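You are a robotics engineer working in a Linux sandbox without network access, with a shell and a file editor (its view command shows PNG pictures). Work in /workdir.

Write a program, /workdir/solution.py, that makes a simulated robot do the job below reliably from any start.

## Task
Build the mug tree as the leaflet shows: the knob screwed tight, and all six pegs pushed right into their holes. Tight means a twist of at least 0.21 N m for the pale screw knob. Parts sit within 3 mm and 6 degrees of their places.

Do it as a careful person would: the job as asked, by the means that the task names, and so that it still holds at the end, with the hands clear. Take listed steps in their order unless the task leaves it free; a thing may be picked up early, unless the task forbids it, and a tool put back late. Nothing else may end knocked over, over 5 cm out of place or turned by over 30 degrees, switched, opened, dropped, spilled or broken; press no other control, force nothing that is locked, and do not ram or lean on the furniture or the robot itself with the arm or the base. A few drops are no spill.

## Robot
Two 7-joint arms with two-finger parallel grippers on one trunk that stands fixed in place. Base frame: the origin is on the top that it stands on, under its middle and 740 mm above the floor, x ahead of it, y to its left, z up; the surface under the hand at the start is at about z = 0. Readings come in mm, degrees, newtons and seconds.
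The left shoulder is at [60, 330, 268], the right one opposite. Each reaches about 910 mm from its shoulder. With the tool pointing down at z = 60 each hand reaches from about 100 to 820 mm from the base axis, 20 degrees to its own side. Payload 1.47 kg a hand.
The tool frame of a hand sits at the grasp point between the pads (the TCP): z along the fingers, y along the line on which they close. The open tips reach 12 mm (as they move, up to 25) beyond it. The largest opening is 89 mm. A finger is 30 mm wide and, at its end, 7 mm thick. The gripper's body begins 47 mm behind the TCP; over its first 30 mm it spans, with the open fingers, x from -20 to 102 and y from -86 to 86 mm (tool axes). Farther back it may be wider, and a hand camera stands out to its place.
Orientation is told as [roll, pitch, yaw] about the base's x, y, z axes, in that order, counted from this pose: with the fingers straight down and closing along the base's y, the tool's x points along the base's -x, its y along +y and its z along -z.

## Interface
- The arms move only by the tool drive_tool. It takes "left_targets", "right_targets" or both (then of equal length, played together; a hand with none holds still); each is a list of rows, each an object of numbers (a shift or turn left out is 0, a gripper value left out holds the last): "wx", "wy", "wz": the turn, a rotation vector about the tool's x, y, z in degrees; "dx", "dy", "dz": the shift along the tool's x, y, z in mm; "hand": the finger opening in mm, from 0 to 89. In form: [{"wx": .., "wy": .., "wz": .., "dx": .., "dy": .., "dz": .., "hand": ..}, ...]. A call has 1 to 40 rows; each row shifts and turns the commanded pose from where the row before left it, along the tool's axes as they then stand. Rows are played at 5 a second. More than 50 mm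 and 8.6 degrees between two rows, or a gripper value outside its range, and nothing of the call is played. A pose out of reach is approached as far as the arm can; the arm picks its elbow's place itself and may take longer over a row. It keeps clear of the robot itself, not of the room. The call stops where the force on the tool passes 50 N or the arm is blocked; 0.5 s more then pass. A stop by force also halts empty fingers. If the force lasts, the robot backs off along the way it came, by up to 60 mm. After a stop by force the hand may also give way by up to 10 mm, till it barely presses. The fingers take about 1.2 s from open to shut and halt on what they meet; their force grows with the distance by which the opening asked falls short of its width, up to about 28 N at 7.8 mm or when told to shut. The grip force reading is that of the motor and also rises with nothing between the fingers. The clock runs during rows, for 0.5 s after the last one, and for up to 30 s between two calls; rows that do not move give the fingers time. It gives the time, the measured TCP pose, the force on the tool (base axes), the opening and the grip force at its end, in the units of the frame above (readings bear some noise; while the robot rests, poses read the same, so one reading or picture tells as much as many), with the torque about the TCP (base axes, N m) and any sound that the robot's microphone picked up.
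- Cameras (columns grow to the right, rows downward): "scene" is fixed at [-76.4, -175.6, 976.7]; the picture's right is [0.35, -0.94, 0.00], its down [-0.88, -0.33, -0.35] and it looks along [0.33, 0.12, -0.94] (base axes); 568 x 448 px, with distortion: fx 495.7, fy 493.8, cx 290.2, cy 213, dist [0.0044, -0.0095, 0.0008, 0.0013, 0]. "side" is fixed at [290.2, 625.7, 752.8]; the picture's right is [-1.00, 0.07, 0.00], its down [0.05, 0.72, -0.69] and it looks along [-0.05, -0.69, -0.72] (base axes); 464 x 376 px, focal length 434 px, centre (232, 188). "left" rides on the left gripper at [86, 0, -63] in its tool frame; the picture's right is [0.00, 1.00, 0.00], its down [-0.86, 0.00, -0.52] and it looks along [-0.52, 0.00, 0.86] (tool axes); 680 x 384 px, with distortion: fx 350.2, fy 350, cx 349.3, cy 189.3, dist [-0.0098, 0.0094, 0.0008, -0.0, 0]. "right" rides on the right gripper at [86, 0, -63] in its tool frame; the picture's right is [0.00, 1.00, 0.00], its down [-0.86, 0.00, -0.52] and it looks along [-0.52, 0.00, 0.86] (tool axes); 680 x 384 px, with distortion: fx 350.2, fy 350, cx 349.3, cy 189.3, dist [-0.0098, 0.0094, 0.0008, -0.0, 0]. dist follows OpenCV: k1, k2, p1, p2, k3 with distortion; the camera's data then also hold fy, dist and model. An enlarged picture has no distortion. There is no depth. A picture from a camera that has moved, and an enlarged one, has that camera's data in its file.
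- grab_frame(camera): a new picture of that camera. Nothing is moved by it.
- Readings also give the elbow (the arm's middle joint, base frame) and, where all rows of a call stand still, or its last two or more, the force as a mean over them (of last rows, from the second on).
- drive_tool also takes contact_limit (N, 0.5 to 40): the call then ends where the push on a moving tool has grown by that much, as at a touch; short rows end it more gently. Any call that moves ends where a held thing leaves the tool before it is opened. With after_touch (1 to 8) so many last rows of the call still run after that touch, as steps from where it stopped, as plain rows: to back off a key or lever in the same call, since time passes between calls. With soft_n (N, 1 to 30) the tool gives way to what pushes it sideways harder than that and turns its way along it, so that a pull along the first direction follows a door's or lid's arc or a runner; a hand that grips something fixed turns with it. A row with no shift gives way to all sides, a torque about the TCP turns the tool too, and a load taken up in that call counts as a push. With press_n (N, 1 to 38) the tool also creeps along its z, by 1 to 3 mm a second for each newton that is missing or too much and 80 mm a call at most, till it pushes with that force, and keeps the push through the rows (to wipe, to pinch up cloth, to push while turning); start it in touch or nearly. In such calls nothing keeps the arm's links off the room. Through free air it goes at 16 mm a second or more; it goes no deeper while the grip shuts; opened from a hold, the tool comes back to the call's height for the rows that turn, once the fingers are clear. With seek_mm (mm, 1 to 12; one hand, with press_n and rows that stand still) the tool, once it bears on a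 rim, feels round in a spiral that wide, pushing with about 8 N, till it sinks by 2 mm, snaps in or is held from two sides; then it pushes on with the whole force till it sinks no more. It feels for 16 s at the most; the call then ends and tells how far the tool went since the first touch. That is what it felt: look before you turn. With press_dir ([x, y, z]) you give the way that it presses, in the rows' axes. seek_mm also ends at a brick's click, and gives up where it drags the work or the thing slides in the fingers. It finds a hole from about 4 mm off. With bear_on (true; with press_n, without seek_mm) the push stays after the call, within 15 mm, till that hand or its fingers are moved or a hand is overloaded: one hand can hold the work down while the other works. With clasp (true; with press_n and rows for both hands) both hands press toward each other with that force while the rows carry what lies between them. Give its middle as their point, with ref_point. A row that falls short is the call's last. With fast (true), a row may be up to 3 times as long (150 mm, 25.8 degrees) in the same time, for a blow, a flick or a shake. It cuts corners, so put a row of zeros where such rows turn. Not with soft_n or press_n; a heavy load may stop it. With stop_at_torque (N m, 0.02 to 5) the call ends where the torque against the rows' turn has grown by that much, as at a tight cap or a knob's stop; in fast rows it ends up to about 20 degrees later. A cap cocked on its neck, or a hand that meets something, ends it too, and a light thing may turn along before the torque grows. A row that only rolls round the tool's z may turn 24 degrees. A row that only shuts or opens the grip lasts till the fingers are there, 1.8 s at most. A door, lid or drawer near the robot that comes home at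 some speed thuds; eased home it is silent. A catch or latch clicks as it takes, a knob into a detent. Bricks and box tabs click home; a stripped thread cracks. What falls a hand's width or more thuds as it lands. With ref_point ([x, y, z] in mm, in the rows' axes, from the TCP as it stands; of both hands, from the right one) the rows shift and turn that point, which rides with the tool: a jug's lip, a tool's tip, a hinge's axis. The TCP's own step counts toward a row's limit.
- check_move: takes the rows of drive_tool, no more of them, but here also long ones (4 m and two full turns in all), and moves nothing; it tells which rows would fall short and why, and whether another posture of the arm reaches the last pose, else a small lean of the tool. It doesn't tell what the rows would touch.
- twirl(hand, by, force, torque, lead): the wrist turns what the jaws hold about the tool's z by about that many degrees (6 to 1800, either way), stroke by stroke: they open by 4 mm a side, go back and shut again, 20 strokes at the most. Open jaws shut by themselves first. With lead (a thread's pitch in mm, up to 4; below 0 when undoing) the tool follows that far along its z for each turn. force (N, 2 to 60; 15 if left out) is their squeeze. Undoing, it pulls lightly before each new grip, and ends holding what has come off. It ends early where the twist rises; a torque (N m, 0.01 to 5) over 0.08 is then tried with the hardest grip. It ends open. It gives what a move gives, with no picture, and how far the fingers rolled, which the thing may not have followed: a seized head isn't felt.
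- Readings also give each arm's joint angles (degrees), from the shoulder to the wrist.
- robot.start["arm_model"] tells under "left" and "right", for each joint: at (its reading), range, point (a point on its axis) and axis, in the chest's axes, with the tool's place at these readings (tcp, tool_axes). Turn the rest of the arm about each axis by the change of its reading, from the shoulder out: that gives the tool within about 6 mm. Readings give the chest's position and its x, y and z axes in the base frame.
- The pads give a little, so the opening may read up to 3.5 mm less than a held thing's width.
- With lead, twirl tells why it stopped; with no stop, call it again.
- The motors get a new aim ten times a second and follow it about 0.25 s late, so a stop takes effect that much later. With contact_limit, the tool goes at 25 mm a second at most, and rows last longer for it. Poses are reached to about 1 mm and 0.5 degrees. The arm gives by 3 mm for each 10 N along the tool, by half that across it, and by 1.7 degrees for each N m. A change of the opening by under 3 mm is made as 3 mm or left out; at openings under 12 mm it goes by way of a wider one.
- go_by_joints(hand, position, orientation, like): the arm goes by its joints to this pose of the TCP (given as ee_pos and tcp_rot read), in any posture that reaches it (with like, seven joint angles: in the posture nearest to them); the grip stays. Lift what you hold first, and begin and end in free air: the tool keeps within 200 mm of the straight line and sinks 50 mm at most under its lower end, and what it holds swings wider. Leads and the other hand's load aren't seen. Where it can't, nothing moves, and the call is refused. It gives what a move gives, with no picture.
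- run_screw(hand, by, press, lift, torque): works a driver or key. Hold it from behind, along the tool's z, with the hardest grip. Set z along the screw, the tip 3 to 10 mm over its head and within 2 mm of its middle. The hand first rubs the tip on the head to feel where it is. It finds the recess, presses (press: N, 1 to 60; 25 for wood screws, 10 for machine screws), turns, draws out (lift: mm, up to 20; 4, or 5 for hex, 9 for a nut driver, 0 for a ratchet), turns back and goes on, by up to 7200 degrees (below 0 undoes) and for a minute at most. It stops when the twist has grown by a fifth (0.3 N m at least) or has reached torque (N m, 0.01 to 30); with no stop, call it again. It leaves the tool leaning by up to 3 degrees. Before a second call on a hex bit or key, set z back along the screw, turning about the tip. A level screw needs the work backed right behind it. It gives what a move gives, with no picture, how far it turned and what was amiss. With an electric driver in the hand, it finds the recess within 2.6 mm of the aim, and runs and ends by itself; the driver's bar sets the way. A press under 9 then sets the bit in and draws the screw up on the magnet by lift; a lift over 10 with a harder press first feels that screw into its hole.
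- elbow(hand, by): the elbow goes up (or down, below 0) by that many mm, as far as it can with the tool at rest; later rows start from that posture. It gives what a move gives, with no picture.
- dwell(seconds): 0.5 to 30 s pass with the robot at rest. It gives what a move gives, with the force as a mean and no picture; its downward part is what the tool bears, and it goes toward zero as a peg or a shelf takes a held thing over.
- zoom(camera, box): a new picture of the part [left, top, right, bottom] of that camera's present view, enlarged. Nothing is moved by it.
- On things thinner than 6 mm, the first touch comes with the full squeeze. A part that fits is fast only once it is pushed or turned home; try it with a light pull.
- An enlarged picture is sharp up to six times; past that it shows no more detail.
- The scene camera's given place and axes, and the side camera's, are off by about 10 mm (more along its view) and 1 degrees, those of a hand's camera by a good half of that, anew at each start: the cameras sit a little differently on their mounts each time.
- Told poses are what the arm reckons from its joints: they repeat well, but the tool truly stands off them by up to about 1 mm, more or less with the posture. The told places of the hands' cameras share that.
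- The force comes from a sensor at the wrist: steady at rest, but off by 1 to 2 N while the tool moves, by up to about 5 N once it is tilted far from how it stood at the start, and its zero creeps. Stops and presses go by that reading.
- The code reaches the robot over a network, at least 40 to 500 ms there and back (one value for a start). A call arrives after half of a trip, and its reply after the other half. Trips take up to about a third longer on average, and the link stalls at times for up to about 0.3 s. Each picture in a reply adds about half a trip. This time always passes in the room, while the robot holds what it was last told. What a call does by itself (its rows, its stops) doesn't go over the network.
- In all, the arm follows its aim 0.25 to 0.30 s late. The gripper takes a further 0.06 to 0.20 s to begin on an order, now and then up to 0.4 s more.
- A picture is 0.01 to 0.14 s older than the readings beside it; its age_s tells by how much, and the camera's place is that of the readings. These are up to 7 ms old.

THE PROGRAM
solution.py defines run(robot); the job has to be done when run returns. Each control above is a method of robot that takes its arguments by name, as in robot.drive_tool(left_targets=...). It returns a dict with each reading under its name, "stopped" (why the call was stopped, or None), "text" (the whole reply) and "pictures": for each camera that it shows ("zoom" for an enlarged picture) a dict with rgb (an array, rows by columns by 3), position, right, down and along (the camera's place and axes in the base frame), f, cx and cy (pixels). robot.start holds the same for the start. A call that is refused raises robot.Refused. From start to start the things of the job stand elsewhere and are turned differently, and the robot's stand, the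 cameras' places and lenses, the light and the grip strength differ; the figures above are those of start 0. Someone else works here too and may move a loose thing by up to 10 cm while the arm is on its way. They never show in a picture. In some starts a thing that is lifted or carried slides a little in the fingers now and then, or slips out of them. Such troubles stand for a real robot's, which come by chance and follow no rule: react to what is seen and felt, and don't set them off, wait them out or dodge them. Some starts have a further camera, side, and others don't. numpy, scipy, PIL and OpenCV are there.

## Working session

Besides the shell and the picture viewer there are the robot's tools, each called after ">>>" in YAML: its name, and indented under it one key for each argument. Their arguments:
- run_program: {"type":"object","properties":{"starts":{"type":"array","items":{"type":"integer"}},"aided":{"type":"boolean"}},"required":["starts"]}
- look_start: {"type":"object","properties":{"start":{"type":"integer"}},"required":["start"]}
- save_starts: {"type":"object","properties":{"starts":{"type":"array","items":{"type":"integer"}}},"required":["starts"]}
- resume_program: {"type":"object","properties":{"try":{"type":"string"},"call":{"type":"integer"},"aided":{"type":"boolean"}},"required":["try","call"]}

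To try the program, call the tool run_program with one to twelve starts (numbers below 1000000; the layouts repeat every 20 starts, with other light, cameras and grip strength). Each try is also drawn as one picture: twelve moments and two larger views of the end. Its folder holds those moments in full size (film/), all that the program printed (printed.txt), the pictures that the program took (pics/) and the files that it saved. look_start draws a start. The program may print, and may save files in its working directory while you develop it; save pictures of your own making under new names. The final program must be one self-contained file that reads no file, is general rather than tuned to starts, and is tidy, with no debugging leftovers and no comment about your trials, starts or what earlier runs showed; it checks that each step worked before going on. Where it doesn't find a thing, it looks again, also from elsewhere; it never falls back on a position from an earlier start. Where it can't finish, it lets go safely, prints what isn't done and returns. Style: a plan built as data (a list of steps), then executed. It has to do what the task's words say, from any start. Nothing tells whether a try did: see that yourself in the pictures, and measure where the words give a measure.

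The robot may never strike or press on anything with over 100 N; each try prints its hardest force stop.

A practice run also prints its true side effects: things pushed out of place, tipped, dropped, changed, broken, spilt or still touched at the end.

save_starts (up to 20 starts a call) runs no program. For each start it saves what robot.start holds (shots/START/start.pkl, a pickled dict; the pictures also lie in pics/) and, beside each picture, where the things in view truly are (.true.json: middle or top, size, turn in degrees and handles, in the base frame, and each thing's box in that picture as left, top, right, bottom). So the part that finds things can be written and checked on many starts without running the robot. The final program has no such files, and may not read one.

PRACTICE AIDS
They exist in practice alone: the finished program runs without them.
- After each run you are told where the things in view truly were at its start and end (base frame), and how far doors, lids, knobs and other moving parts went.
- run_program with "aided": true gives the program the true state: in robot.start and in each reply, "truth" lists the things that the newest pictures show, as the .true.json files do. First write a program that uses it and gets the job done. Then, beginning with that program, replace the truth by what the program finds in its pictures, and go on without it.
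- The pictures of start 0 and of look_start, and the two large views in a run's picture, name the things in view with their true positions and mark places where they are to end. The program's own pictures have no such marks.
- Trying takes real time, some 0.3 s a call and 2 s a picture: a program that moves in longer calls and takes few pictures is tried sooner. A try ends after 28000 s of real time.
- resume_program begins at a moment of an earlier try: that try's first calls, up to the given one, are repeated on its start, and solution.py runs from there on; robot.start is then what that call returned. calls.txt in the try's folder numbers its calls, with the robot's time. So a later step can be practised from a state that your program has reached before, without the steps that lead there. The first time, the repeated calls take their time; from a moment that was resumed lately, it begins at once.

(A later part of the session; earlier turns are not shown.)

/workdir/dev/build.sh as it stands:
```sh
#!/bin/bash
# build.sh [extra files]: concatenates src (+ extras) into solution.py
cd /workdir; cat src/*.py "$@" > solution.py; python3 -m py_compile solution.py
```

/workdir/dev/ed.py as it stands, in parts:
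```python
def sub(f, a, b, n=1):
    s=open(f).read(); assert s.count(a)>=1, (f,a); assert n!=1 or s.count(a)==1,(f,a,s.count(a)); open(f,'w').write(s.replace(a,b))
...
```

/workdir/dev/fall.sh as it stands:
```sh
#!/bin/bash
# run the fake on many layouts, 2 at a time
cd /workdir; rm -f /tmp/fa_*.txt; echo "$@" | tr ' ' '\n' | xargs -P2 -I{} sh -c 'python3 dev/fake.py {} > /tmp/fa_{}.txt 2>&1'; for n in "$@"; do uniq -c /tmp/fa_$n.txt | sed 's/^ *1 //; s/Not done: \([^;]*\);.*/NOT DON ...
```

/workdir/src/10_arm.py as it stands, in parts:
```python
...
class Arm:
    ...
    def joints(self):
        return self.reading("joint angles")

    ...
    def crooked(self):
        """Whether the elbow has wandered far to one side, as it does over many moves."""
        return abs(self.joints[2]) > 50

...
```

```bash
cd /workdir && cat src/60_tree.py src/70_plan.py
```

```text
# ---------------------------------------------------------------- building

SEATS = {"lower hub": 98.0, "spacer": 148.0, "upper hub": 200.0, "collar": 250.0, "knob": 270.0}
THREAD_START, PITCH = 279.5, 1.25
TIGHT, AMPLY_TIGHT = 0.27, 0.38  # N m
PEG_DEPTH = 22.0
SCOOP = [(-7, -3), (-3, -2.8), (-1, 0), (0.5, 1.5), (6, 1), (14, 0)]  # depth and rise of a peg's end on its way in
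HOLD_FORCE, FOOT_FORCE = 12.0, 20.0
TURN_STROKE = 60.0
NUDGES = 1.5 * np.array([(0, 0), (1, 0), (-1, 0), (0, 1), (0, -1)])


def peg_frame(hub_frame, angle, depth, roll=0.0):
    """A peg whose end is this deep in a hub's hole; with no roll, its x points down."""
    mouth = hub_frame @ upright(0, angle) @ pose(hole(0.0)[0], rotation([0, 90 - HOLE_RISE, 0]))
    return mouth @ upright(-UP * depth, roll)


def facing_camera(load):
    """The same load in a frame that has its x on the camera's side."""
    return Thing(load.shape, load.frame @ upright(0, bearing(CAMERA_PLACE @ load.frame[:3, :3])))


class Builder(Hands):
    """The steps of the leaflet. Each may be called again after trouble, and then goes on from where things are."""

    def __init__(self, robot):
        super().__init__(robot)
        self.filled = []
        self.swapped = False

    def hand_for(self, place):
        """The arm nearer to a place, or the other one if the two have had to change roles."""
        return sorted(self.rig.arms, key=lambda arm: norm(arm.linkage.shoulder - place))[self.swapped]

    def bearing_to(self, arm):
        return bearing(arm.linkage.shoulder - self.bench.foot.place)

    # ---- parts on the rod

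    def threadings(self, load, seat, yaws, sixths=0):
        """Ways to look at the rod from two sides, to slide a load down it, to screw it by sixths and to withdraw."""
        manoeuvres = []
        for yaw in yaws:
            above, *seated = (upright(self.bench.foot.place + UP * z, yaw - turn) @ inverse(load.frame)
                              for z, turn in [(ROD.height + 25, 0)] + [(seat, 60 * k) for k in range(sixths + 1)])
            manoeuvres.append([above @ pose([0, 40, 0]), above @ pose([0, -40, 0]), above, *seated, withdrawn(seated[-1])])
        return Choices(manoeuvres, self.bench.tree)

    def thread(self, arm, seat, choices):
        """Brings the arm's load over the rod and lowers it to its seat. Returns the part as it should then sit."""
        bench, camera = self.bench, self.cameras[arm]
        _, aside, above, *_ = choices.manoeuvres[self.go(arm, choices)]
        yaw = arm.load.moved(above).yaw
        views = [camera.look()]
        arm.move(aside)
        views.append(camera.look())
        self.measure_load(arm, views)
        if arm.load.shape is HUB:
            arm.load = measure_holes(views[1].in_tool_frame(), arm.load) or arm.load
        bench.measure_tree(views, [bench.rod, *bench.stack[-1:]], 9)
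        tip, sideways = bench.foot.place + UP * ROD.height, arm.aim[:3, 1]
        for height in (22, 11):
            arm.steer(upright(tip + UP * height, yaw) @ inverse(arm.load.frame))
        for nudge in NUDGES @ [np.cross(sideways, UP), sideways]:
            arm.steer(upright(tip + UP * 4 + nudge, yaw) @ inverse(arm.load.frame))
            if self.sink(arm, max(seat, ROD.height - 6), 3) < 3:
                break
            arm.move(shifted(arm.aim, UP * 8))
        else:
            arm.move(shifted(arm.aim, UP * 20))
            raise Trouble(f"the {arm.load.shape.name} misses the rod")
        part = Thing(arm.load.shape, upright(bench.foot.place + UP * seat, arm.carried.yaw))
        for tilt in (0, 0, 2, -4, 6, -8):
            if arm.load is None or arm.carried.place[2] < seat + 12:
                return part
            if tilt:
                arm.move(turned(rotation(sideways * tilt), arm.carried.place + UP * 8) @ arm.aim)
            with contextlib.suppress(Lost):  # what slips out now lands on its seat
                self.sink(arm, seat, 10)
        arm.move(shifted(arm.aim, UP * (ROD.height + 25 - arm.carried.place[2])), 10)
        raise Trouble(f"the {part.shape.name} binds on the rod")

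    @staticmethod
    def sink(arm, height, step):
        """Lowers the load a little past this height, or till it meets something. Returns how far short it is."""
        arm.move(shifted(arm.aim, UP * (height - 4 - arm.carried.place[2])), step, contact_limit=8)
        return arm.carried.place[2] - height

    def stack(self, shape, seat):
        """Slides a part down the rod; a second hub with its holes between those of the first."""
        bench = self.bench
        second_hub = shape is HUB and bench.hubs
        yaws = bench.hubs[0].yaw + np.array([60, 180, 300]) if second_hub else np.arange(0, 360, 20)
        arm = self.fetch(shape, self.free_arms, lambda _, load: self.threadings(load, seat, yaws))
        part = self.thread(arm, seat, self.threadings(arm.load, seat, yaws))
        arm.release(GRIPS[shape].opening)
        arm.move(withdrawn(arm.aim), 25)
        view = self.cameras[arm].look(part.middle, 130)
        found = fit([view], [part], (2, 2, 2, 0, 0, 0), None, bench.tree, 3, holes=False)
        if found.agreement < 0.4 or presence(view, part) < 0.25:
            raise Lost(f"the {shape.name} is not on its seat")
        bench.stack.append(part)
        if shape is HUB:
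            part.frame = upright(part.place, (bench.measure_hub(view, part, 2, 60) or part).yaw)
        if second_hub:
            self.stagger_hubs(arm)

    def stagger_hubs(self, arm):
        """Turns the upper hub till its holes lie midway between those of the lower one."""
        bench, grip = self.bench, GRIPS[HUB]
        for _ in range(3):
            for hub in bench.hubs:
                seen = bench.measure_hub(self.cameras[arm].look(hub.middle, 85), hub, 3, 60) or hub
                hub.frame = upright(hub.place, seen.yaw)
            lower, upper = bench.hubs
            error = wrap(upper.yaw - lower.yaw - 60, 120)
            if abs(error) < 1.2:
                return
            grasp = grip.at(upper, bearing(arm.aim[:3, 2]))
            arm.steer(backed(grasp, 15))
            arm.steer(grasp, contact_limit=5)
            arm.set_fingers(0)
            turn = turned(rotation(-UP * error), upper.place)
            lifted = shifted(arm.aim, UP * 2.5)
            swing_round = [turned(rotation(-UP * part), upper.place) @ lifted for part in np.linspace(0, error, 9)]
            arm.follow(np.array([lifted, *swing_round, turn @ lifted, turn @ shifted(arm.aim, UP * 0.5)]))
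            upper.frame = turn @ upper.frame
            arm.release(grip.opening)
            arm.move(withdrawn(arm.aim), 25)

    # ---- the knob

    def start_knob(self):
        """Sets the knob on the rod's end and gives it the first turn."""
        def choices(_, load):
            return self.threadings(load, THREAD_START, np.arange(0, 360, 20), 4)

        arm = self.fetch(KNOB, self.free_arms, choices)
        self.thread(arm, THREAD_START, choices(arm, arm.load))
        place, start = arm.carried.place, arm.aim
        angles = np.arange(0, arm.roll_room(1), ROW_TURN)
        arm.follow(np.array([shifted(turned(rotation(-UP * a), place) @ start, -UP * (2 + PITCH * a / 360))
                             for a in angles]), pushing=True)
        arm.move(shifted(arm.aim, UP * 5), 2, pushing=True)
        pull = -arm.rest()[2]
        arm.move(shifted(arm.aim, -UP * 3), 2, pushing=True)
        pull += arm.rest()[2]
        if pull < 2:
            arm.move(shifted(arm.aim, UP * 25), 10)
            raise Trouble("the knob has not caught its thread")
        height = THREAD_START - PITCH * angles[-1] / 360
        self.bench.stack.append(Thing(KNOB, upright(self.bench.foot.place + UP * height)))
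        arm.release(GRIPS[KNOB].opening)
        arm.duty = "screwing"

    def arm_on(self, duty):
        return next((arm for arm in self.rig.arms if arm.duty == duty), None)

    def over_knob(self, arm):
        """Sees where the knob is, and returns the grasp of it that keeps the hand's turn."""
        knob = self.bench.stack[-1]
        self.bench.measure_tree([self.cameras[arm].look(knob.middle, 120)], self.bench.stack[-3:], 8)
        return GRIPS[KNOB].at(knob, bearing(-arm.aim[:3, 0]))

    def reach_for_knob(self, arm, duty):
        """Brings the open fingers round the knob, with the camera on the side away from the other arm."""
        knob, yaws = self.bench.stack[-1], np.arange(0, 360, 15)
        grasps = [GRIPS[KNOB].at(knob, yaw) for yaw in yaws]
        manoeuvres = [[backed(grasp, 65), grasp, grasp @ upright(0, -TURN_STROKE), grasp] for grasp in grasps]
        costs = 0.25 * np.maximum(np.abs(wrap(yaws - self.bearing_to(self.rig.other(arm)))) - 50, 0)
        self.go(arm, Choices(manoeuvres, [self.bench.rod, *self.bench.stack[-2:]], costs), GRIPS[KNOB].opening)
        grasp = self.over_knob(arm)
        arm.steer(backed(grasp, 42))
        if arm.steer(grasp, contact_limit=5) and not arm.is_at(grasp):
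            arm.move(backed(arm.aim, 65))
            raise Lost("something is in the way to the knob")
        arm.duty = duty

    def press_foot(self, arm):
        """Holds the foot down with both fingertips on its disc."""
        foot = self.bench.foot
        presses = [pose_with([15 * np.sign(lean), 0, fingertip_reach(60)],
                             foot.place + heading(side) * 58 + UP * 19, attitude(side + 180 * (lean > 0), lean))
                   for lean in (35, 43, -56, -68) for side in range(0, 360, 15)]
        manoeuvres = [[backed(shifted(press, UP * 12), 70), shifted(press, UP * 12), press] for press in presses]
        _, above, press = manoeuvres[self.go(arm, Choices(manoeuvres, [foot]), 60)]
        arm.steer(above, contact_limit=5)
        touched = arm.steer(shifted(press, -UP * 6), 4, contact_limit=4)
        arm.duty = "pressing"
        if not touched or not arm.is_at(press, 7):
            self.stand_off(arm)
            raise Lost("the foot is not under the fingers")
        arm.bear_down(FOOT_FORCE)

    def stand_off(self, arm):
        """Ends the arm's duty at the tree and takes it off."""
        if arm.duty == "pressing":
            arm.move(shifted(arm.aim, UP * 18), 10)
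        elif arm.duty in ("screwing", "holding"):
            arm.set_fingers(GRIPS[KNOB].opening)
        else:
            return
        arm.duty = None
        arm.move(backed(arm.aim, 70))

    def tighten_knob(self):
        """Runs the knob down stroke by stroke while the other hand holds the foot, and twists it tight."""
        knob, arm = self.bench.stack[-1], self.arm_on("screwing")
        if arm is None:
            arm = self.hand_for(knob.place)
            self.reach_for_knob(arm, "screwing")
        arm.steer(self.over_knob(arm))
        self.press_foot(self.rig.other(arm))
        for _ in range(12):
            arm.roll(-arm.roll_room(-1), 44)
            before, room = arm.aim[2, 3], arm.roll_room(1)
            stopped = arm.roll(room, 0, lead=PITCH, stop_at_torque=0.12)
            height = max(knob.place[2] + arm.aim[2, 3] - before, SEATS["knob"])
            knob.frame = upright(self.bench.foot.place + UP * height)
            if stopped and "torque" in stopped and self.twist(arm) >= TIGHT:
                knob.frame = upright(self.bench.foot.place + UP * SEATS["knob"])
                self.stand_off(arm)
                self.stand_off(self.rig.other(arm))
                self.swapped = False
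                return
        raise Trouble("the knob does not get tight")

    @staticmethod
    def twist(arm):
        """Takes a new grip and turns by little steps till the twist is ample or the pads slip. Returns the twist."""
        arm.roll(-min(90, arm.roll_room(-1)), 44)
        zero, most = arm.twist, 0.0
        for _ in range(9):
            arm.roll(6, 0, 2.5, pushing=True)
            most = max(most, arm.twist - zero)
            if most > AMPLY_TIGHT:
                break
        return most

    # ---- pegs

    def insertions(self, load, hub_frames, angles, costs):
        """Ways to bring a peg into any of these holes; best with the fingers over and under it."""
        load = facing_camera(load)
        end_in_sight = load.axis[2] < -0.6 and load.axis[0] < 0.25
        rolls = np.array([90, -90, 70, -70, 110, -110, 45, -45, 0] if end_in_sight else [])
        manoeuvres = [[peg_frame(frame, angle, depth, roll) @ inverse(load.frame) for depth in (-30, PEG_DEPTH, -55)]
                      for frame, angle in zip(hub_frames, angles) for roll in rolls]
        return Choices(manoeuvres, self.bench.stack[:-1], np.add.outer(costs, np.abs(np.abs(rolls) - 90) / 10).ravel())

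    def present_hole(self, arm, hub, load):
        """Has the other hand turn the tree till a free hole of this hub is in the arm's reach, and hold it."""
        bench, holder = self.bench, self.rig.other(arm)
        fresh = holder.duty != "holding"
        if fresh:
            self.reach_for_knob(holder, "holding")
        options = [(angle, turn) for angle in HOLE_BEARINGS if (hub, angle) not in self.filled
                   for turn in range(0, 300, 20) if abs(wrap(hub.yaw + angle - turn - self.bearing_to(arm))) < 80]
        angles, turns = np.array(options).T
        frames = [hub.frame @ upright(0, -turn) for turn in turns]
        choices = self.insertions(load, frames, angles, 2 * (turns > 0) + turns / 30)
        routes = Planner(arm, bench, GRIPS[PEG].width, load).routes(choices, away=bench.pegs)
        if not routes:
            raise NoWay("no hole can be reached")
        angle, turn = options[routes[0].choice * len(options) // len(choices.manoeuvres)]
        if turn or fresh:
            self.turn_tree(holder, turn)
        return angle

    def turn_tree(self, arm, angle):
        """Turns the tree on the table by its knob, the way that tightens it, and then holds it down."""
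        bench, other = self.bench, self.rig.other(arm)
        if Obstacles([(*bench.foot.place[:2], 112, 110, 450)]).gap(other.balls()).min() < 5:
            self.park(other)
        arm.set_fingers(GRIPS[KNOB].opening)
        arm.steer(self.over_knob(arm))
        strokes = int(np.ceil(angle / TURN_STROKE))
        for _ in range(strokes):
            arm.roll(-angle / strokes, 46)
            arm.roll(angle / strokes, 0, 8)
        bench.move_tree(turned(rotation(-UP * angle), bench.foot.place))
        if abs(arm.set_fingers(0) - GRIPS[KNOB].width) > 4:
            raise Lost("the knob is not in the fingers")
        arm.bear_down(HOLD_FORCE)

    def take_peg(self, hub):
        """Gets a peg into one hand and a free hole of this hub into its reach. Returns the arm and the hole."""
        arm = self.carrier(PEG)
        if arm:
            return arm, self.present_hole(arm, hub, arm.load)
        pegs = [thing for thing in self.bench.loose if thing.shape is PEG]
        if not pegs:
            raise Lost("no peg is to be seen")
        arm = self.hand_for(np.mean([peg.place for peg in pegs], 0))
        self.stand_off(arm)
        if arm.crooked:
            self.park(arm)
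        lean = 0 if any(peg.upright for peg in pegs) else -42
        model = Thing(PEG, standing(PEG) if lean == 0 else lying(PEG, 0))
        angle = self.present_hole(arm, hub, model.moved(inverse(GRIPS[PEG].at(model, 0, lean))))
        return self.fetch(PEG, [arm], lambda _, load: self.insertions(load, [hub.frame], [angle], [0])), angle

    def sight_hole(self, arm, hub, angle, shift, turn):
        """Sees the peg in the fingers and the hub, and returns the hub's frame. The tree is taken to go with it."""
        camera = self.cameras[arm]
        arm.load = measure_peg(camera.look(apply(arm.carried.frame, UP * 18), 50).in_tool_frame(), arm.load)
        view = camera.look(apply(hub.frame, heading(angle) * 15 + UP * 25), 80)
        seen = self.bench.measure_hub(view, hub, shift, turn, [arm.carried])
        if seen is None:
            raise Lost("the hole is not to be seen")
        level = np.array([1, 1, 0])
        self.bench.move_tree(upright(seen.place * level, seen.yaw) @ inverse(upright(hub.place * level, hub.yaw)))
        return seen.frame

    @staticmethod
    def push_in(arm, mouth, roll):
        """Scoops the peg's end into the hole that has this frame and pushes it home. Returns whether it got there."""
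        def depth():
            return (mouth[:3, 3] - arm.carried.place) @ axis

        axis = mouth[:3, 2]
        path = np.array([mouth @ upright([-rise, 0, -deep], roll) @ inverse(arm.load.frame) for deep, rise in SCOOP])
        arm.steer(path[0], 10)
        free = arm.force
        arm.follow(resample(arm.aim, arm.aim @ inverse(arm.pose) @ path, 1.5), contact_limit=7, pushing=True)
        for beyond in (3.5, 6.5) if depth() > 9 else ():
            stopped = arm.move(shifted(arm.aim, -axis * (PEG_DEPTH + beyond - depth())), 3, contact_limit=13, pushing=True)
            if (stopped or (arm.force - free) @ axis > 3) and -3 < depth() - PEG_DEPTH < 5:
                return True
        arm.move(shifted(arm.aim, axis * (30 + depth())), 8)
        return False

    def fit_peg(self, level):
        """Takes a peg and pushes it right into a free hole of the lower (0) or the upper (1) hub."""
        hub = self.bench.hubs[level]
        arm, angle = self.take_peg(hub)
        arm.load = facing_camera(arm.load)
        choices = self.insertions(arm.load, [hub.frame], [angle], [0])
        start = choices.manoeuvres[self.go(arm, choices)][0] @ arm.load.frame
        roll = bearing((inverse(peg_frame(hub.frame, angle, 0)) @ start)[:3, 0])
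        for nudge in NUDGES:
            lined_up = peg_frame(self.sight_hole(arm, hub, angle, 8, 60), angle, -22, roll) @ inverse(arm.load.frame)
            if not arm.is_at(lined_up, 30):
                raise Misjudged("the peg and its hole are far out of line")
            arm.steer(lined_up, 10)
            seen = self.sight_hole(arm, hub, angle, 2, 4)
            if self.push_in(arm, peg_frame(seen, angle, 0) @ pose([*nudge, 0]), roll):
                break
        else:
            raise Trouble("the peg does not go into its hole")
        arm.release(GRIPS[PEG].opening)
        arm.move(backed(arm.aim, 75), 20)
        peg = Thing(PEG, peg_frame(seen, angle, PEG_DEPTH))
        proud = self.bench.measure_seated_peg(self.cameras[arm].look(apply(peg.frame, UP * 50), 110), peg)
        if proud is None:
            raise Lost("the peg is not in its hole")
        self.bench.pegs.append(peg)
        self.filled.append((hub, angle))
        if proud > 3:
            self.press_head(arm, peg, proud)

    @staticmethod
    def press_head(arm, peg, proud):
        """Presses on the head of a peg that stands proud, with the shut fingertips."""
        start = arm.aim
        home = pose_with(UP * fingertip_reach(0), apply(peg.frame, UP * PEG.height), start[:3, :3])
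        arm.move(shifted(home, peg.axis * (proud + 15)))
        arm.set_fingers(0)
        arm.steer(shifted(home, -peg.axis * 6), 3, contact_limit=15)
        arm.move(shifted(home, peg.axis * 25), 10)

    # ---- trouble and the end

    def recover(self, troubles):
        """Gets ready to try a step again after these troubles."""
        trouble, dead_ends = troubles[-1], sum(isinstance(trouble, NoWay) for trouble in troubles)
        if isinstance(trouble, Misjudged):
            return
        for arm in self.rig.arms:
            self.stand_off(arm)
        if isinstance(trouble, NoWay):
            self.swapped ^= len(self.bench.stack) == 5
            if dead_ends > 1:
                self.empty_hands()
        if isinstance(trouble, Lost):
            self.survey()

    def empty_hands(self):
        for arm in self.rig.arms:
            if arm.load:
                self.set_down(arm, self.stands(arm.carried))

    def withdraw(self):
        """Lets go of the tree, sets down what is still held, and takes both hands away."""
        for arm in self.rig.arms:
            self.stand_off(arm)
        self.empty_hands()
        for arm in self.rig.arms:
            self.park(arm)


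# ---------------------------------------------------------------- the plan

TRIES = 8
PLAN = [
    ("find the parts", Builder.survey, [(KNOB,)]),
    ("lower hub onto the rod", Builder.stack, [HUB, SEATS["lower hub"]]),
    ("long spacer onto the rod", Builder.stack, [SPACER, SEATS["spacer"]]),
    ("upper hub onto the rod, its holes between the lower ones", Builder.stack, [HUB, SEATS["upper hub"]]),
    ("short collar onto the rod", Builder.stack, [COLLAR, SEATS["collar"]]),
    ("knob onto its thread", Builder.start_knob, []),
    ("knob tight", Builder.tighten_knob, []),
    *[(f"lower peg {number}", Builder.fit_peg, [0]) for number in (1, 2, 3)],
    *[(f"upper peg {number}", Builder.fit_peg, [1]) for number in (1, 2, 3)],
    ("hands clear", Builder.withdraw, []),
]


def carry_out(builder, name, action, arguments):
    """Does one step, trying again after trouble. Returns whether it is done."""
    troubles = []
    while len(troubles) < TRIES:
        try:
            if troubles:
                builder.recover(troubles)
            action(builder, *arguments)
            return True
        except Trouble as trouble:
            troubles.append(trouble)
            print(f"{name}: {trouble}")
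    return False


def run(robot):
    builder = Builder(robot)
    for number, step in enumerate(PLAN):
        if not carry_out(builder, *step):
            carry_out(builder, *PLAN[-1])
            print("Not done:", "; ".join(name for name, _, _ in PLAN[number:-1]) or step[0])
            return
    print("The mug tree is built.")
```

```bash
cd /workdir && cat dev/spy.py dev/lg.sh dev/ed.py && cat dev/summ.txt | cut -c1-260 | head -60
```

```text
# ======== dev spy
import sys as _sys, pickle as _pickle, time as _time, traceback as _tb
np.set_printoptions(suppress=True, linewidth=250, precision=1, sign=' ')
_log = open('log.txt', 'w'); _S = dict(pic=0, clock=0, rig=None, truth=[], meta={}, fits=[], t0=_time.time(), b=None)
def LOG(*a): print(f"{_S['clock']:6.1f}", *a, file=_log, flush=True)
def _who(n=3):
    skip = ('drive', 'follow', 'call', 'spy_call', 'carry_out', 'spy_carry', 'run', '_who', 'spy_fit', 'spy_look', '<lambda>', '<listcomp>', '<module>', 'spy_can', 'take_any')
    return '>'.join([f.name for f in _tb.extract_stack() if f.filename.endswith(('solution.py', 'lib_src.py')) and f.name not in skip][-n:])
def _true(T): return [(t['name'].split()[-1], *map(int, t['centre']), int(t['yaw']), t['tilt']) for t in T if 'leaf' not in t['name']]
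_call = Rig.call
def spy_call(self, control, **k):
    r = _call(self, control, **k); _S['clock'] = r.get('clock', _S['clock']); _S['rig'] = self; _S['last'] = r
    if control in ('grab_frame', 'zoom'):
        _S['pic'] += 1; _S['truth'] = r.get('truth') or []
        tree = [t for t in _true(_S['truth']) if t[3] > 90 or t[0] == 'foot']
        LOG(f"PIC {_S['pic']} {k['camera']} {_who()}", str(tree).replace(' ', '') if tree else '')
    else:
        for a in self.arms:
            if a.side + '_targets' in k or k.get('hand') == a.side or control == 'dwell':
                o = {x: (y if isinstance(y, (bool, str)) else np.round(y, 2).tolist()) for x, y in k.items() if 'targets' not in x and x != 'hand'}
                extra = [l[:150] for l in r['text'].split('\n') if l and not l.startswith(('left_', 'right_', 'chest', 'clock', 'left joints', 'right joints', 'stopped'))]
                LOG(f"{a.side[0]} {_who()} n{len(k.get(a.side + '_targets', []))} {o or ''} p{a.pose[:3, 3]} F{a.force} tw{a.twist:.2f} o{a.opening} J{a.joints.round().astype(int)}", 'STOP ' + r['stopped'][:90] if r['stopped'] else '', extra or '')
    return r
Rig.call = spy_call
_can = Arm.can_follow
def spy_can(self, path):
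    ok = _can(self, path)
    if not ok:
        rows = rows_for(self.aim, resample(self.aim, path, 100, 20)[:ROWS_A_CALL])
        LOG('REFUSED', self.side, _who(), path[-1][:3, 3], path[-1][:3, 2], len(rows), self.rig.robot.check_move(**{f"{self.side}_targets": rows})["text"][:500].replace('\n', ' | '))
    return ok
Arm.can_follow = spy_can
_look = Camera.look
def spy_look(self, *a, **k):
    v = _look(self, *a, **k); v.n = _S['pic']; p = dict(list(_S['last']['pictures'].values())[0]); p['rgb'] = cv2.imencode('.png', p['rgb'])[1]
    _pickle.dump(dict(pic=p, side=self.arm.side, frame=v.frame, table=v.table, tool=v.tool, opening=v.opening, in_way=v.in_way, truth=_S['truth']), open(f'v{v.n:03d}.pkl', 'wb'))
    return v
Camera.look = spy_look
_fit = fit
def _th(ts): return [(t.shape.name if t.shape is not DISC else 'disc', t.frame.copy()) for t in ts]
def spy_fit(views, things, spread, about=None, hiding=(), reach=4.0, **marks):
    f = _fit(views, things, spread, about, hiding, reach, **marks); who = _who()
    if 'find_parts' not in who:
        c = things[0].middle
        LOG(f"   fit#{len(_S['fits'])} {who} v{[getattr(v, 'n', 0) for v in views]} {[t.shape.name for t in things]} d{apply(f.motion, c) - c} r{rotation_vector(f.motion[:3, :3])} -> {apply(f.motion, things[0].place)} yaw{things[0].moved(f.motion).yaw:.1f} ag{f.agreement:.2f} n{f.count}")
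        _S['fits'].append(dict(views=[(getattr(v, 'n', 0), v.frame, v.tool, v.table, v.in_way) for v in views], things=_th(things), spread=spread, about=about, hiding=_th(hiding), reach=reach, marks=marks, motion=f.motion))
    return f
fit = spy_fit
_mount = camera_mount
def camera_mount(views):
    M, a = _mount(views); d = inverse(pose(CAMERA_PLACE, CAMERA_AXES)) @ M; LOG('MOUNT', d[:3, 3], rotation_vector(d[:3, :3]), round(a, 2)); return M, a
_stock = Bench.take_stock
def spy_stock(self, *a):
    _stock(self, *a); LOG('STOCK foot', self.foot.place[:2], [(t.shape.name, *t.middle.round().astype(int).tolist(), round(t.yaw if t.upright else bearing(t.axis))) for t in self.loose + self.bystanders], 'leaflet', None if self.leaflet is None else (self.leaflet[:2, 3], bearing(self.leaflet[:3, 0])), 'wall', self.wall)
Bench.take_stock = spy_stock
_carry = carry_out; _marks = []
def spy_carry(b, name, *a):
    LOG('=====', name); _S['b'] = b
    try: return _carry(b, name, *a)
    finally:
        _marks.append(round(_S['clock'])); _pickle.dump(_S['fits'], open('fits.pkl', 'wb'))
carry_out = spy_carry
_init = Trouble.__init__
def _tinit(self, *a): LOG('!!!!!', type(self).__name__, *a); _init(self, *a)
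Trouble.__init__ = _tinit
_run = run
def run(robot):
    _pickle.dump(dict(robot.start), open('start.pkl', 'wb'))
    try: _run(robot)
    finally: print(_marks, 'real %.0f cpu %.0f' % (_time.time() - _S['t0'], _time.process_time()))
#!/bin/bash
# lg.sh RUN t0 t1 : compact log
awk -v a=$2 -v b=$3 '$1>=a && $1<=b' /workdir/runs/$1/log.txt | sed -E 's/STOP stopped in //; s/\((left|right) hand\): //; s/the force on the tool changed.*/TOUCH/; s/the torque grew.*/TORQUE/; s/; the commanded pose.*//; s/\{.contact_limit.: ([0-9.]+)\}/c\1/; s/\{.stop_at_torque.: ([0-9.]+)\}/t\1/; s/ \[.stops so far.*//; s/>move n/ n/; s/ +/ /g; s/\[ /[/g; s/ \]/]/g' | { if [ -z "$J" ]; then sed -E 's/ J\[[^]]*\]//'; else cat; fi; } | { if [ -z "$T" ]; then sed -E '/ PIC /s/ \[\(.*//'; else cat; fi; } | cut -c1-${W:-190}
def sub(f, a, b, n=1):
    s=open(f).read(); assert s.count(a)>=1, (f,a); assert n!=1 or s.count(a)==1,(f,a,s.count(a)); open(f,'w').write(s.replace(a,b))
def cut(f, a, b, new):
    s=open(f).read(); i=s.index(a); j=s.index(b,i) if b else len(s); open(f,'w').write(s[:i]+new+s[j:])
== 0 ['scene', 'right', 'left', 'side'] [383.5, 82.1, 333.4] [373.1, -273.6, 309.6] [0.0, -0.1, 0.1] [0.1, -0.1, 0.0] [0.1, -0.0, 268.0] [ -76.4 -175.6  976.7] (448, 568, 3) (384, 680, 3) 350.2
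    dark mug peg [174.0, -270.0, 56.0] [17.0, 17.0, 95.0] 77.0 0 [8.0, 103.0] 
    dark mug peg [185.0, -223.0, 56.0] [17.0, 17.0, 95.0] 77.0 0 [8.0, 103.0] 
    dark mug peg [196.0, -177.0, 56.0] [17.0, 17.0, 95.0] 77.0 0 [8.0, 103.0] 
    dark mug peg [220.0, -281.0, 56.0] [17.0, 17.0, 95.0] 77.0 0 [8.0, 103.0] 
    dark mug peg [231.0, -235.0, 56.0] [17.0, 17.0, 95.0] 77.0 0 [8.0, 103.0] 
    dark mug peg [242.0, -188.0, 56.0] [17.0, 17.0, 95.0] 77.0 0 [8.0, 103.0] 
    long red spacer [286.0, 244.0, 26.0] [36.0, 36.0, 52.0] -155.0 0 [0.0, 52.0] 
    mug tree foot [268.0, -29.0, 141.0] [160.0, 160.0, 281.0] -87.0 0 [0.0, 281.0] 
    mug tree leaflet [531.0, 143.0, 133.0] [420.0, 193.0, 265.0] -91.0 0 [0.0, 265.0] 
    pale peg hub [50.0, 147.0, 25.0] [58.0, 58.0, 50.0] -61.0 0 [0.0, 50.0] 
    pale peg hub [356.0, 112.0, 25.0] [58.0, 58.0, 50.0] -93.0 0 [0.0, 50.0] 
    pale screw knob [414.0, -169.0, 16.0] [31.0, 31.0, 48.0] -115.0 90 [0.0, 31.0] 
    peg block [208.0, -229.0, 14.0] [144.0, 92.0, 28.0] -103.0 0 [0.0, 28.0] 
    round mallet [545.0, -590.0, 120.0] [74.0, 74.0, 240.0] 90.0 0 [0.0, 240.0] 
    short red collar [116.0, -91.0, 10.0] [36.0, 36.0, 20.0] -6.0 0 [0.0, 20.0] 
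== 1 ['scene', 'right', 'left', 'side'] [379.4, 96.7, 302.3] [384.9, -256.9, 305.8] [0.0, 0.0, 0.0] [0.0, -0.1, 0.1] [-0.0, -0.2, 268.1] [609.4  29.6 984.8] (448, 568, 3) (384, 680, 3) 350.2
    dark mug peg [347.0, -325.0, 56.0] [17.0, 17.0, 95.0] 53.0 0 [8.0, 103.0] 
    dark mug peg [376.0, -287.0, 56.0] [17.0, 17.0, 95.0] 53.0 0 [8.0, 103.0] 
    dark mug peg [385.0, -354.0, 56.0] [17.0, 17.0, 95.0] 53.0 0 [8.0, 103.0] 
    dark mug peg [405.0, -249.0, 56.0] [17.0, 17.0, 95.0] 53.0 0 [8.0, 103.0] 
    dark mug peg [414.0, -316.0, 56.0] [17.0, 17.0, 95.0] 53.0 0 [8.0, 103.0] 
    dark mug peg [443.0, -278.0, 56.0] [17.0, 17.0, 95.0] 53.0 0 [8.0, 103.0] 
    long red spacer [450.0, 296.0, 26.0] [36.0, 36.0, 52.0] -23.0 0 [0.0, 52.0] 
    mug tree foot [354.0, -30.0, 141.0] [160.0, 160.0, 281.0] 1.0 0 [0.0, 281.0] 
    mug tree leaflet [659.0, 162.0, 133.0] [420.0, 193.0, 265.0] -82.0 0 [0.0, 265.0] 
    pale peg hub [143.0, 4.0, 25.0] [58.0, 58.0, 50.0] 130.0 0 [0.0, 50.0] 
    pale peg hub [390.0, 203.0, 25.0] [58.0, 58.0, 50.0] -22.0 0 [0.0, 50.0] 
    pale screw knob [402.0, -168.0, 24.0] [31.0, 31.0, 48.0] 110.0 0 [0.0, 48.0] 
    peg block [395.0, -301.0, 14.0] [144.0, 92.0, 28.0] -127.0 0 [0.0, 28.0] 
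    short red collar [322.0, 92.0, 10.0] [36.0, 36.0, 20.0] -135.0 0 [0.0, 20.0] 
== 2 ['scene', 'right', 'left', 'side'] [382.3, 85.2, 353.0] [422.1, -188.9, 271.1] [0.0, 0.0, 0.0] [-0.1, 0.1, -0.1] [0.2, -0.0, 268.0] [  25.7 -192.5 1014.1] (448, 568, 3) (384, 680, 3) 350.2
    dark mug peg [324.0, -182.0, 56.0] [17.0, 17.0, 95.0] 101.0 0 [8.0, 103.0] 
    dark mug peg [333.0, -230.0, 56.0] [17.0, 17.0, 95.0] 101.0 0 [8.0, 103.0] 
    dark mug peg [343.0, -277.0, 56.0] [17.0, 17.0, 95.0] 101.0 0 [8.0, 103.0] 
    dark mug peg [371.0, -173.0, 56.0] [17.0, 17.0, 95.0] 101.0 0 [8.0, 103.0] 
    dark mug peg [380.0, -220.0, 56.0] [17.0, 17.0, 95.0] 101.0 0 [8.0, 103.0] 
    dark mug peg [390.0, -267.0, 56.0] [17.0, 17.0, 95.0] 101.0 0 [8.0, 103.0] 
    long red spacer [239.0, 224.0, 26.0] [36.0, 36.0, 52.0] 171.0 0 [0.0, 52.0] 
    mug tree foot [176.0, 29.0, 141.0] [160.0, 160.0, 281.0] -25.0 0 [0.0, 281.0] 
    mug tree leaflet [540.0, 342.0, 133.0] [420.0, 193.0, 265.0] -74.0 0 [0.0, 265.0] 
    pale peg hub [227.0, 305.0, 25.0] [58.0, 58.0, 50.0] -142.0 0 [0.0, 50.0] 
    pale peg hub [317.0, 204.0, 25.0] [58.0, 58.0, 50.0] -143.0 0 [0.0, 50.0] 
    pale screw knob [454.0, -6.0, 24.0] [31.0, 31.0, 48.0] 111.0 0 [0.0, 48.0] 
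    peg block [357.0, -225.0, 14.0] [144.0, 92.0, 28.0] -79.0 0 [0.0, 28.0] 
    round mallet [645.0, -490.0, 120.0] [74.0, 74.0, 240.0] 90.0 0 [0.0, 240.0] 
    short red collar [428.0, 68.0, 10.0] [36.0, 36.0, 20.0] -94.0 0 [0.0, 20.0] 
== 3 ['scene', 'right', 'left', 'side'] [379.1, 98.3, 291.8] [309.6, -643.5, 278.6] [0.0, 0.0, 0.0] [0.0, 0.0, 0.0] [-0.1, 0.0, 268.0] [ -36.3 -161.4 1173.9] (448, 568, 3) (384, 680, 3) 350.2
    dark mug peg [324.0, -198.0, 56.0] [17.0, 17.0, 95.0] 91.0 0 [8.0, 103.0] 
    dark mug peg [325.0, -294.0, 56.0] [17.0, 17.0, 95.0] 91.0 0 [8.0, 103.0] 
    dark mug peg [325.0, -246.0, 56.0] [17.0, 17.0, 95.0] 91.0 0 [8.0, 103.0] 
    dark mug peg [372.0, -198.0, 56.0] [17.0, 17.0, 95.0] 91.0 0 [8.0, 103.0] 
    dark mug peg [373.0, -294.0, 56.0] [17.0, 17.0, 95.0] 91.0 0 [8.0, 103.0] 
    dark mug peg [373.0, -246.0, 56.0] [17.0, 17.0, 95.0] 91.0 0 [8.0, 103.0] 
    long red spacer [225.0, 214.0, 26.0] [36.0, 36.0, 52.0] -94.0 0 [0.0, 52.0] 
    mug tree foot [314.0, -1.0, 141.0] [160.0, 160.0, 281.0] -102.0 0 [0.0, 281.0] 
    mug tree leaflet [541.0, 279.0, 133.0] [420.0, 193.0, 265.0] -91.0 0 [0.0, 265.0] 
    pale peg hub [229.0, -208.0, 25.0] [58.0, 58.0, 50.0] 150.0 0 [0.0, 50.0] 
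    pale peg hub [294.0, 298.0, 25.0] [58.0, 58.0, 50.0] -164.0 0 [0.0, 50.0] 
    pale screw knob [504.0, -40.0, 24.0] [31.0, 31.0, 48.0] 78.0 0 [0.0, 48.0] 
```

```bash
cd /workdir && python3 - <<'E'
import sys; sys.path.insert(0,'dev')
from ed import *
sub('src/10_arm.py','return abs(self.joints[2]) > 50','return abs(self.joints[2]) > 25')
E
SPY=1 dev/fall.sh 7 1; dev/build.sh dev/spy.py
```

```text
== layout 7 
lower peg 1: the right arm finds no way
[32, 70, 107, 155, 187, 232, 332, 383, 430, 476, 511, 553, 602, 614] real 66 cpu 64
   [32, 70, 107, 155, 187, 232, 332, 383, 430, 476, 511, 553, 602, 614] calls 356 pics 83 gap (5.5, 'left ball17 [ 349.  489.    7.] table t=168') j3 106 err 0.1 rolls [88, 89, 70, 70, 70, 70] cpu 65
== layout 1 
[32, 69, 106, 143, 176, 217, 320, 363, 406, 450, 488, 533, 577, 586] real 57 cpu 56
   [32, 69, 106, 143, 176, 217, 320, 363, 406, 450, 488, 533, 577, 586] calls 355 pics 82 gap (5.5, 'left ball17 [ 315.   69.    7.] table t=156') j3 65 err 0.2 rolls [89, 89, 90, 89, 90, 90] cpu 56
```

>>> run_program:
  starts: [41,44,47,53]
  aided: true

```text
start 41: the program ran to its end; ended at 122 s after 83 calls; force stops 0; side effects: none; picture: runs/020_start41/film.png
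truly, at the start (base frame, mm): mug tree foot middle [354.0, -30.0, 141.0], turned 1.0 degrees; pale peg hub middle [143.0, 4.0, 25.0], turned 130.0 degrees; dark mug peg middle [405.0, -249.0, 56.0], turned 53.0 degrees; dark mug peg middle [376.0, -287.0, 56.0], turned 53.0 degrees; dark mug peg middle [347.0, -325.0, 56.0], turned 53.0 degrees; pale peg hub middle [390.0, 203.0, 25.0], turned -22.0 degrees; dark mug peg middle [443.0, -278.0, 56.0], turned 53.0 degrees; dark mug peg middle [414.0, -316.0, 56.0], turned 53.0 degrees; dark mug peg middle [385.0, -354.0, 56.0], turned 53.0 degrees; long red spacer middle [450.0, 296.0, 26.0], turned -23.0 degrees; short red collar middle [322.0, 92.0, 10.0], turned -135.0 degrees; pale screw knob middle [402.0, -168.0, 24.0], turned 110.0 degrees; peg block middle [395.0, -301.0, 14.0], turned -127.0 degrees; mug tree leaflet middle [659.0, 162.0, 133.0], turned -82.0 degrees
truly, at the end (base frame, mm): mug tree foot middle [355.0, -32.0, 141.0], turned 0.0 degrees; pale peg hub middle [143.0, 4.0, 25.0], turned 130.0 degrees; dark mug peg middle [405.0, -249.0, 56.0], turned 53.0 degrees; dark mug peg middle [376.0, -287.0, 56.0], turned 53.0 degrees; dark mug peg middle [347.0, -325.0, 56.0], turned 53.0 degrees; pale peg hub middle [355.0, -32.0, 123.0], turned -39.0 degrees; dark mug peg middle [443.0, -278.0, 56.0], turned 53.0 degrees; dark mug peg middle [414.0, -316.0, 56.0], turned 53.0 degrees; dark mug peg middle [385.0, -354.0, 56.0], turned 53.0 degrees; long red spacer middle [450.0, 296.0, 26.0], turned -23.0 degrees; short red collar middle [322.0, 92.0, 10.0], turned -135.0 degrees; pale screw knob middle [402.0, -168.0, 24.0], turned 110.0 degrees; peg block middle [395.0, -301.0, 14.0], turned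 -127.0 degrees; mug tree leaflet middle [659.0, 162.0, 133.0], turned -82.0 degrees
lower hub onto the rod: the hub binds on the rod
long spacer onto the rod: the spacer is out of reach
long spacer onto the rod: the spacer is out of reach
long spacer onto the rod: the spacer is out of reach
long spacer onto the rod: the spacer is out of reach
long spacer onto the rod: the spacer is out of reach
long spacer onto the rod: the spacer is out of reach
long spacer onto the rod: the spacer is out of reach
long spacer onto the rod: the spacer is out of reach
Not done: long spacer onto the rod; upper hub onto the rod, its holes between the lower ones; short collar onto the rod; knob onto its thread; knob tight; lower peg 1; lower peg 2; lower peg 3; upper peg 1; upper peg 2; upper peg 3
[30, 122, 122, 122] real 438 cpu 35

start 44: the program ran to its end; ended at 914 s after 517 calls; force stops 0; side effects: none; picture: runs/020_start44/film.png
truly, at the start (base frame, mm): mug tree foot middle [228.0, 128.0, 141.0], turned -91.0 degrees; pale peg hub middle [491.0, 200.0, 25.0], turned 124.0 degrees; dark mug peg middle [177.0, -39.0, 56.0], turned 123.0 degrees; dark mug peg middle [203.0, -79.0, 56.0], turned 123.0 degrees; dark mug peg middle [229.0, -120.0, 56.0], turned 123.0 degrees; pale peg hub middle [383.0, 124.0, 25.0], turned 96.0 degrees; dark mug peg middle [217.0, -13.0, 56.0], turned 123.0 degrees; dark mug peg middle [243.0, -53.0, 56.0], turned 123.0 degrees; dark mug peg middle [269.0, -94.0, 56.0], turned 123.0 degrees; long red spacer middle [465.0, 9.0, 26.0], turned 94.0 degrees; short red collar middle [309.0, 259.0, 10.0], turned -18.0 degrees; pale screw knob middle [364.0, -32.0, 16.0], turned 96.0 degrees; peg block middle [223.0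, -66.0, 14.0], turned -57.0 degrees; round mallet middle [645.0, -390.0, 120.0], turned 90.0 degrees; mug tree leaflet middle [596.0, 499.0, 133.0], turned -89.0 degrees
truly, at the end (base frame, mm): mug tree foot middle [230.0, 125.0, 141.0], turned 106.0 degrees; pale peg hub middle [230.0, 125.0, 123.0], turned 17.0 degrees; dark mug peg middle [183.0, 110.0, 245.0], turned -116.0 degrees; dark mug peg middle [241.0, 173.0, 245.0], turned -6.0 degrees; dark mug peg middle [219.0, 77.0, 143.0], turned 174.0 degrees; pale peg hub middle [230.0, 125.0, 225.0], turned -163.0 degrees; dark mug peg middle [267.0, 91.0, 245.0], turned -126.0 degrees; dark mug peg middle [277.0, 139.0, 143.0], turned -95.0 degrees; dark mug peg middle [194.0, 158.0, 143.0], turned -155.0 degrees; long red spacer middle [230.0, 125.0, 174.0], turned -109.0 degrees; short red collar middle [230.0, 125.0, 260.0], turned 158.0 degrees; pale screw knob middle [230.0, 125.0, 294.0], turned -15.0 degrees; mug tree leaflet middle [596.0, 499.0, 133.0], turned -89.0 degrees
lower peg 3: the peg and its hole are far out of line
upper peg 2: the peg and its hole are far out of line
upper peg 3: something is in the way to the peg
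upper peg 3: the peg and its hole are far out of line
The mug tree is built.
[34, 82, 130, 170, 216, 303, 397, 456, 518, 616, 669, 748, 901, 914] real 4311 cpu 80

start 47: the simulator could not run this start; take another

start 53: the program ran to its end; ended at 424 s after 316 calls; force stops 0; side effects: none; picture: runs/020_start53/film.png
truly, at the start (base frame, mm): mug tree foot middle [300.0, 174.0, 141.0], turned -98.0 degrees; pale peg hub middle [519.0, 335.0, 25.0], turned 14.0 degrees; dark mug peg middle [188.0, -30.0, 56.0], turned 67.0 degrees; dark mug peg middle [170.0, -75.0, 56.0], turned 67.0 degrees; dark mug peg middle [151.0, -119.0, 56.0], turned 67.0 degrees; pale peg hub middle [603.0, 269.0, 25.0], turned 91.0 degrees; dark mug peg middle [233.0, -49.0, 56.0], turned 67.0 degrees; dark mug peg middle [214.0, -93.0, 56.0], turned 67.0 degrees; dark mug peg middle [195.0, -138.0, 56.0], turned 67.0 degrees; long red spacer middle [563.0, 194.0, 26.0], turned -14.0 degrees; short red collar middle [422.0, 468.0, 10.0], turned 120.0 degrees; pale screw knob middle [405.0, -8.0, 24.0], turned 71.0 degrees; peg block middle [192.0, -84.0, 14.0], turned -113.0 degrees; mug tree leaflet middle [782.0, 112.0, 133.0], turned -123.0 degrees
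truly, at the end (base frame, mm): mug tree foot middle [302.0, 172.0, 141.0], turned -97.0 degrees; pale peg hub middle [472.0, 59.0, 25.0], turned 48.0 degrees; dark mug peg middle [188.0, -30.0, 56.0], turned 67.0 degrees; dark mug peg middle [170.0, -75.0, 56.0], turned 67.0 degrees; dark mug peg middle [151.0, -119.0, 56.0], turned 67.0 degrees; pale peg hub middle [302.0, 172.0, 123.0], turned 80.0 degrees; dark mug peg middle [233.0, -49.0, 56.0], turned 67.0 degrees; dark mug peg middle [214.0, -93.0, 56.0], turned 67.0 degrees; dark mug peg middle [195.0, -138.0, 56.0], turned 67.0 degrees; long red spacer middle [302.0, 172.0, 174.0], turned -33.0 degrees; short red collar middle [422.0, 468.0, 10.0], turned 120.0 degrees; pale screw knob middle [405.0, -8.0, 24.0], turned 71.0 degrees; round mallet middle [180.0, -449.0, 120.0], turned 45.0 degrees
lower hub onto the rod: the hub slipped out of the fingers
upper hub onto the rod, its holes between the lower ones: the hub misses the rod
upper hub onto the rod, its holes between the lower ones: the hub misses the rod
upper hub onto the rod, its holes between the lower ones: the hub misses the rod
upper hub onto the rod, its holes between the lower ones: the hub misses the rod
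upper hub onto the rod, its holes between the lower ones: the hub misses the rod
upper hub onto the rod, its holes between the lower ones: the hub misses the rod
upper hub onto the rod, its holes between the lower ones: the hub misses the rod
upper hub onto the rod, its holes between the lower ones: the hub misses the rod
Not done: upper hub onto the rod, its holes between the lower ones; short collar onto the rod; knob onto its thread; knob tight; lower peg 1; lower peg 2; lower peg 3; upper peg 1; upper peg 2; upper peg 3
[32, 142, 182, 408, 424] real 1543 cpu 31
```

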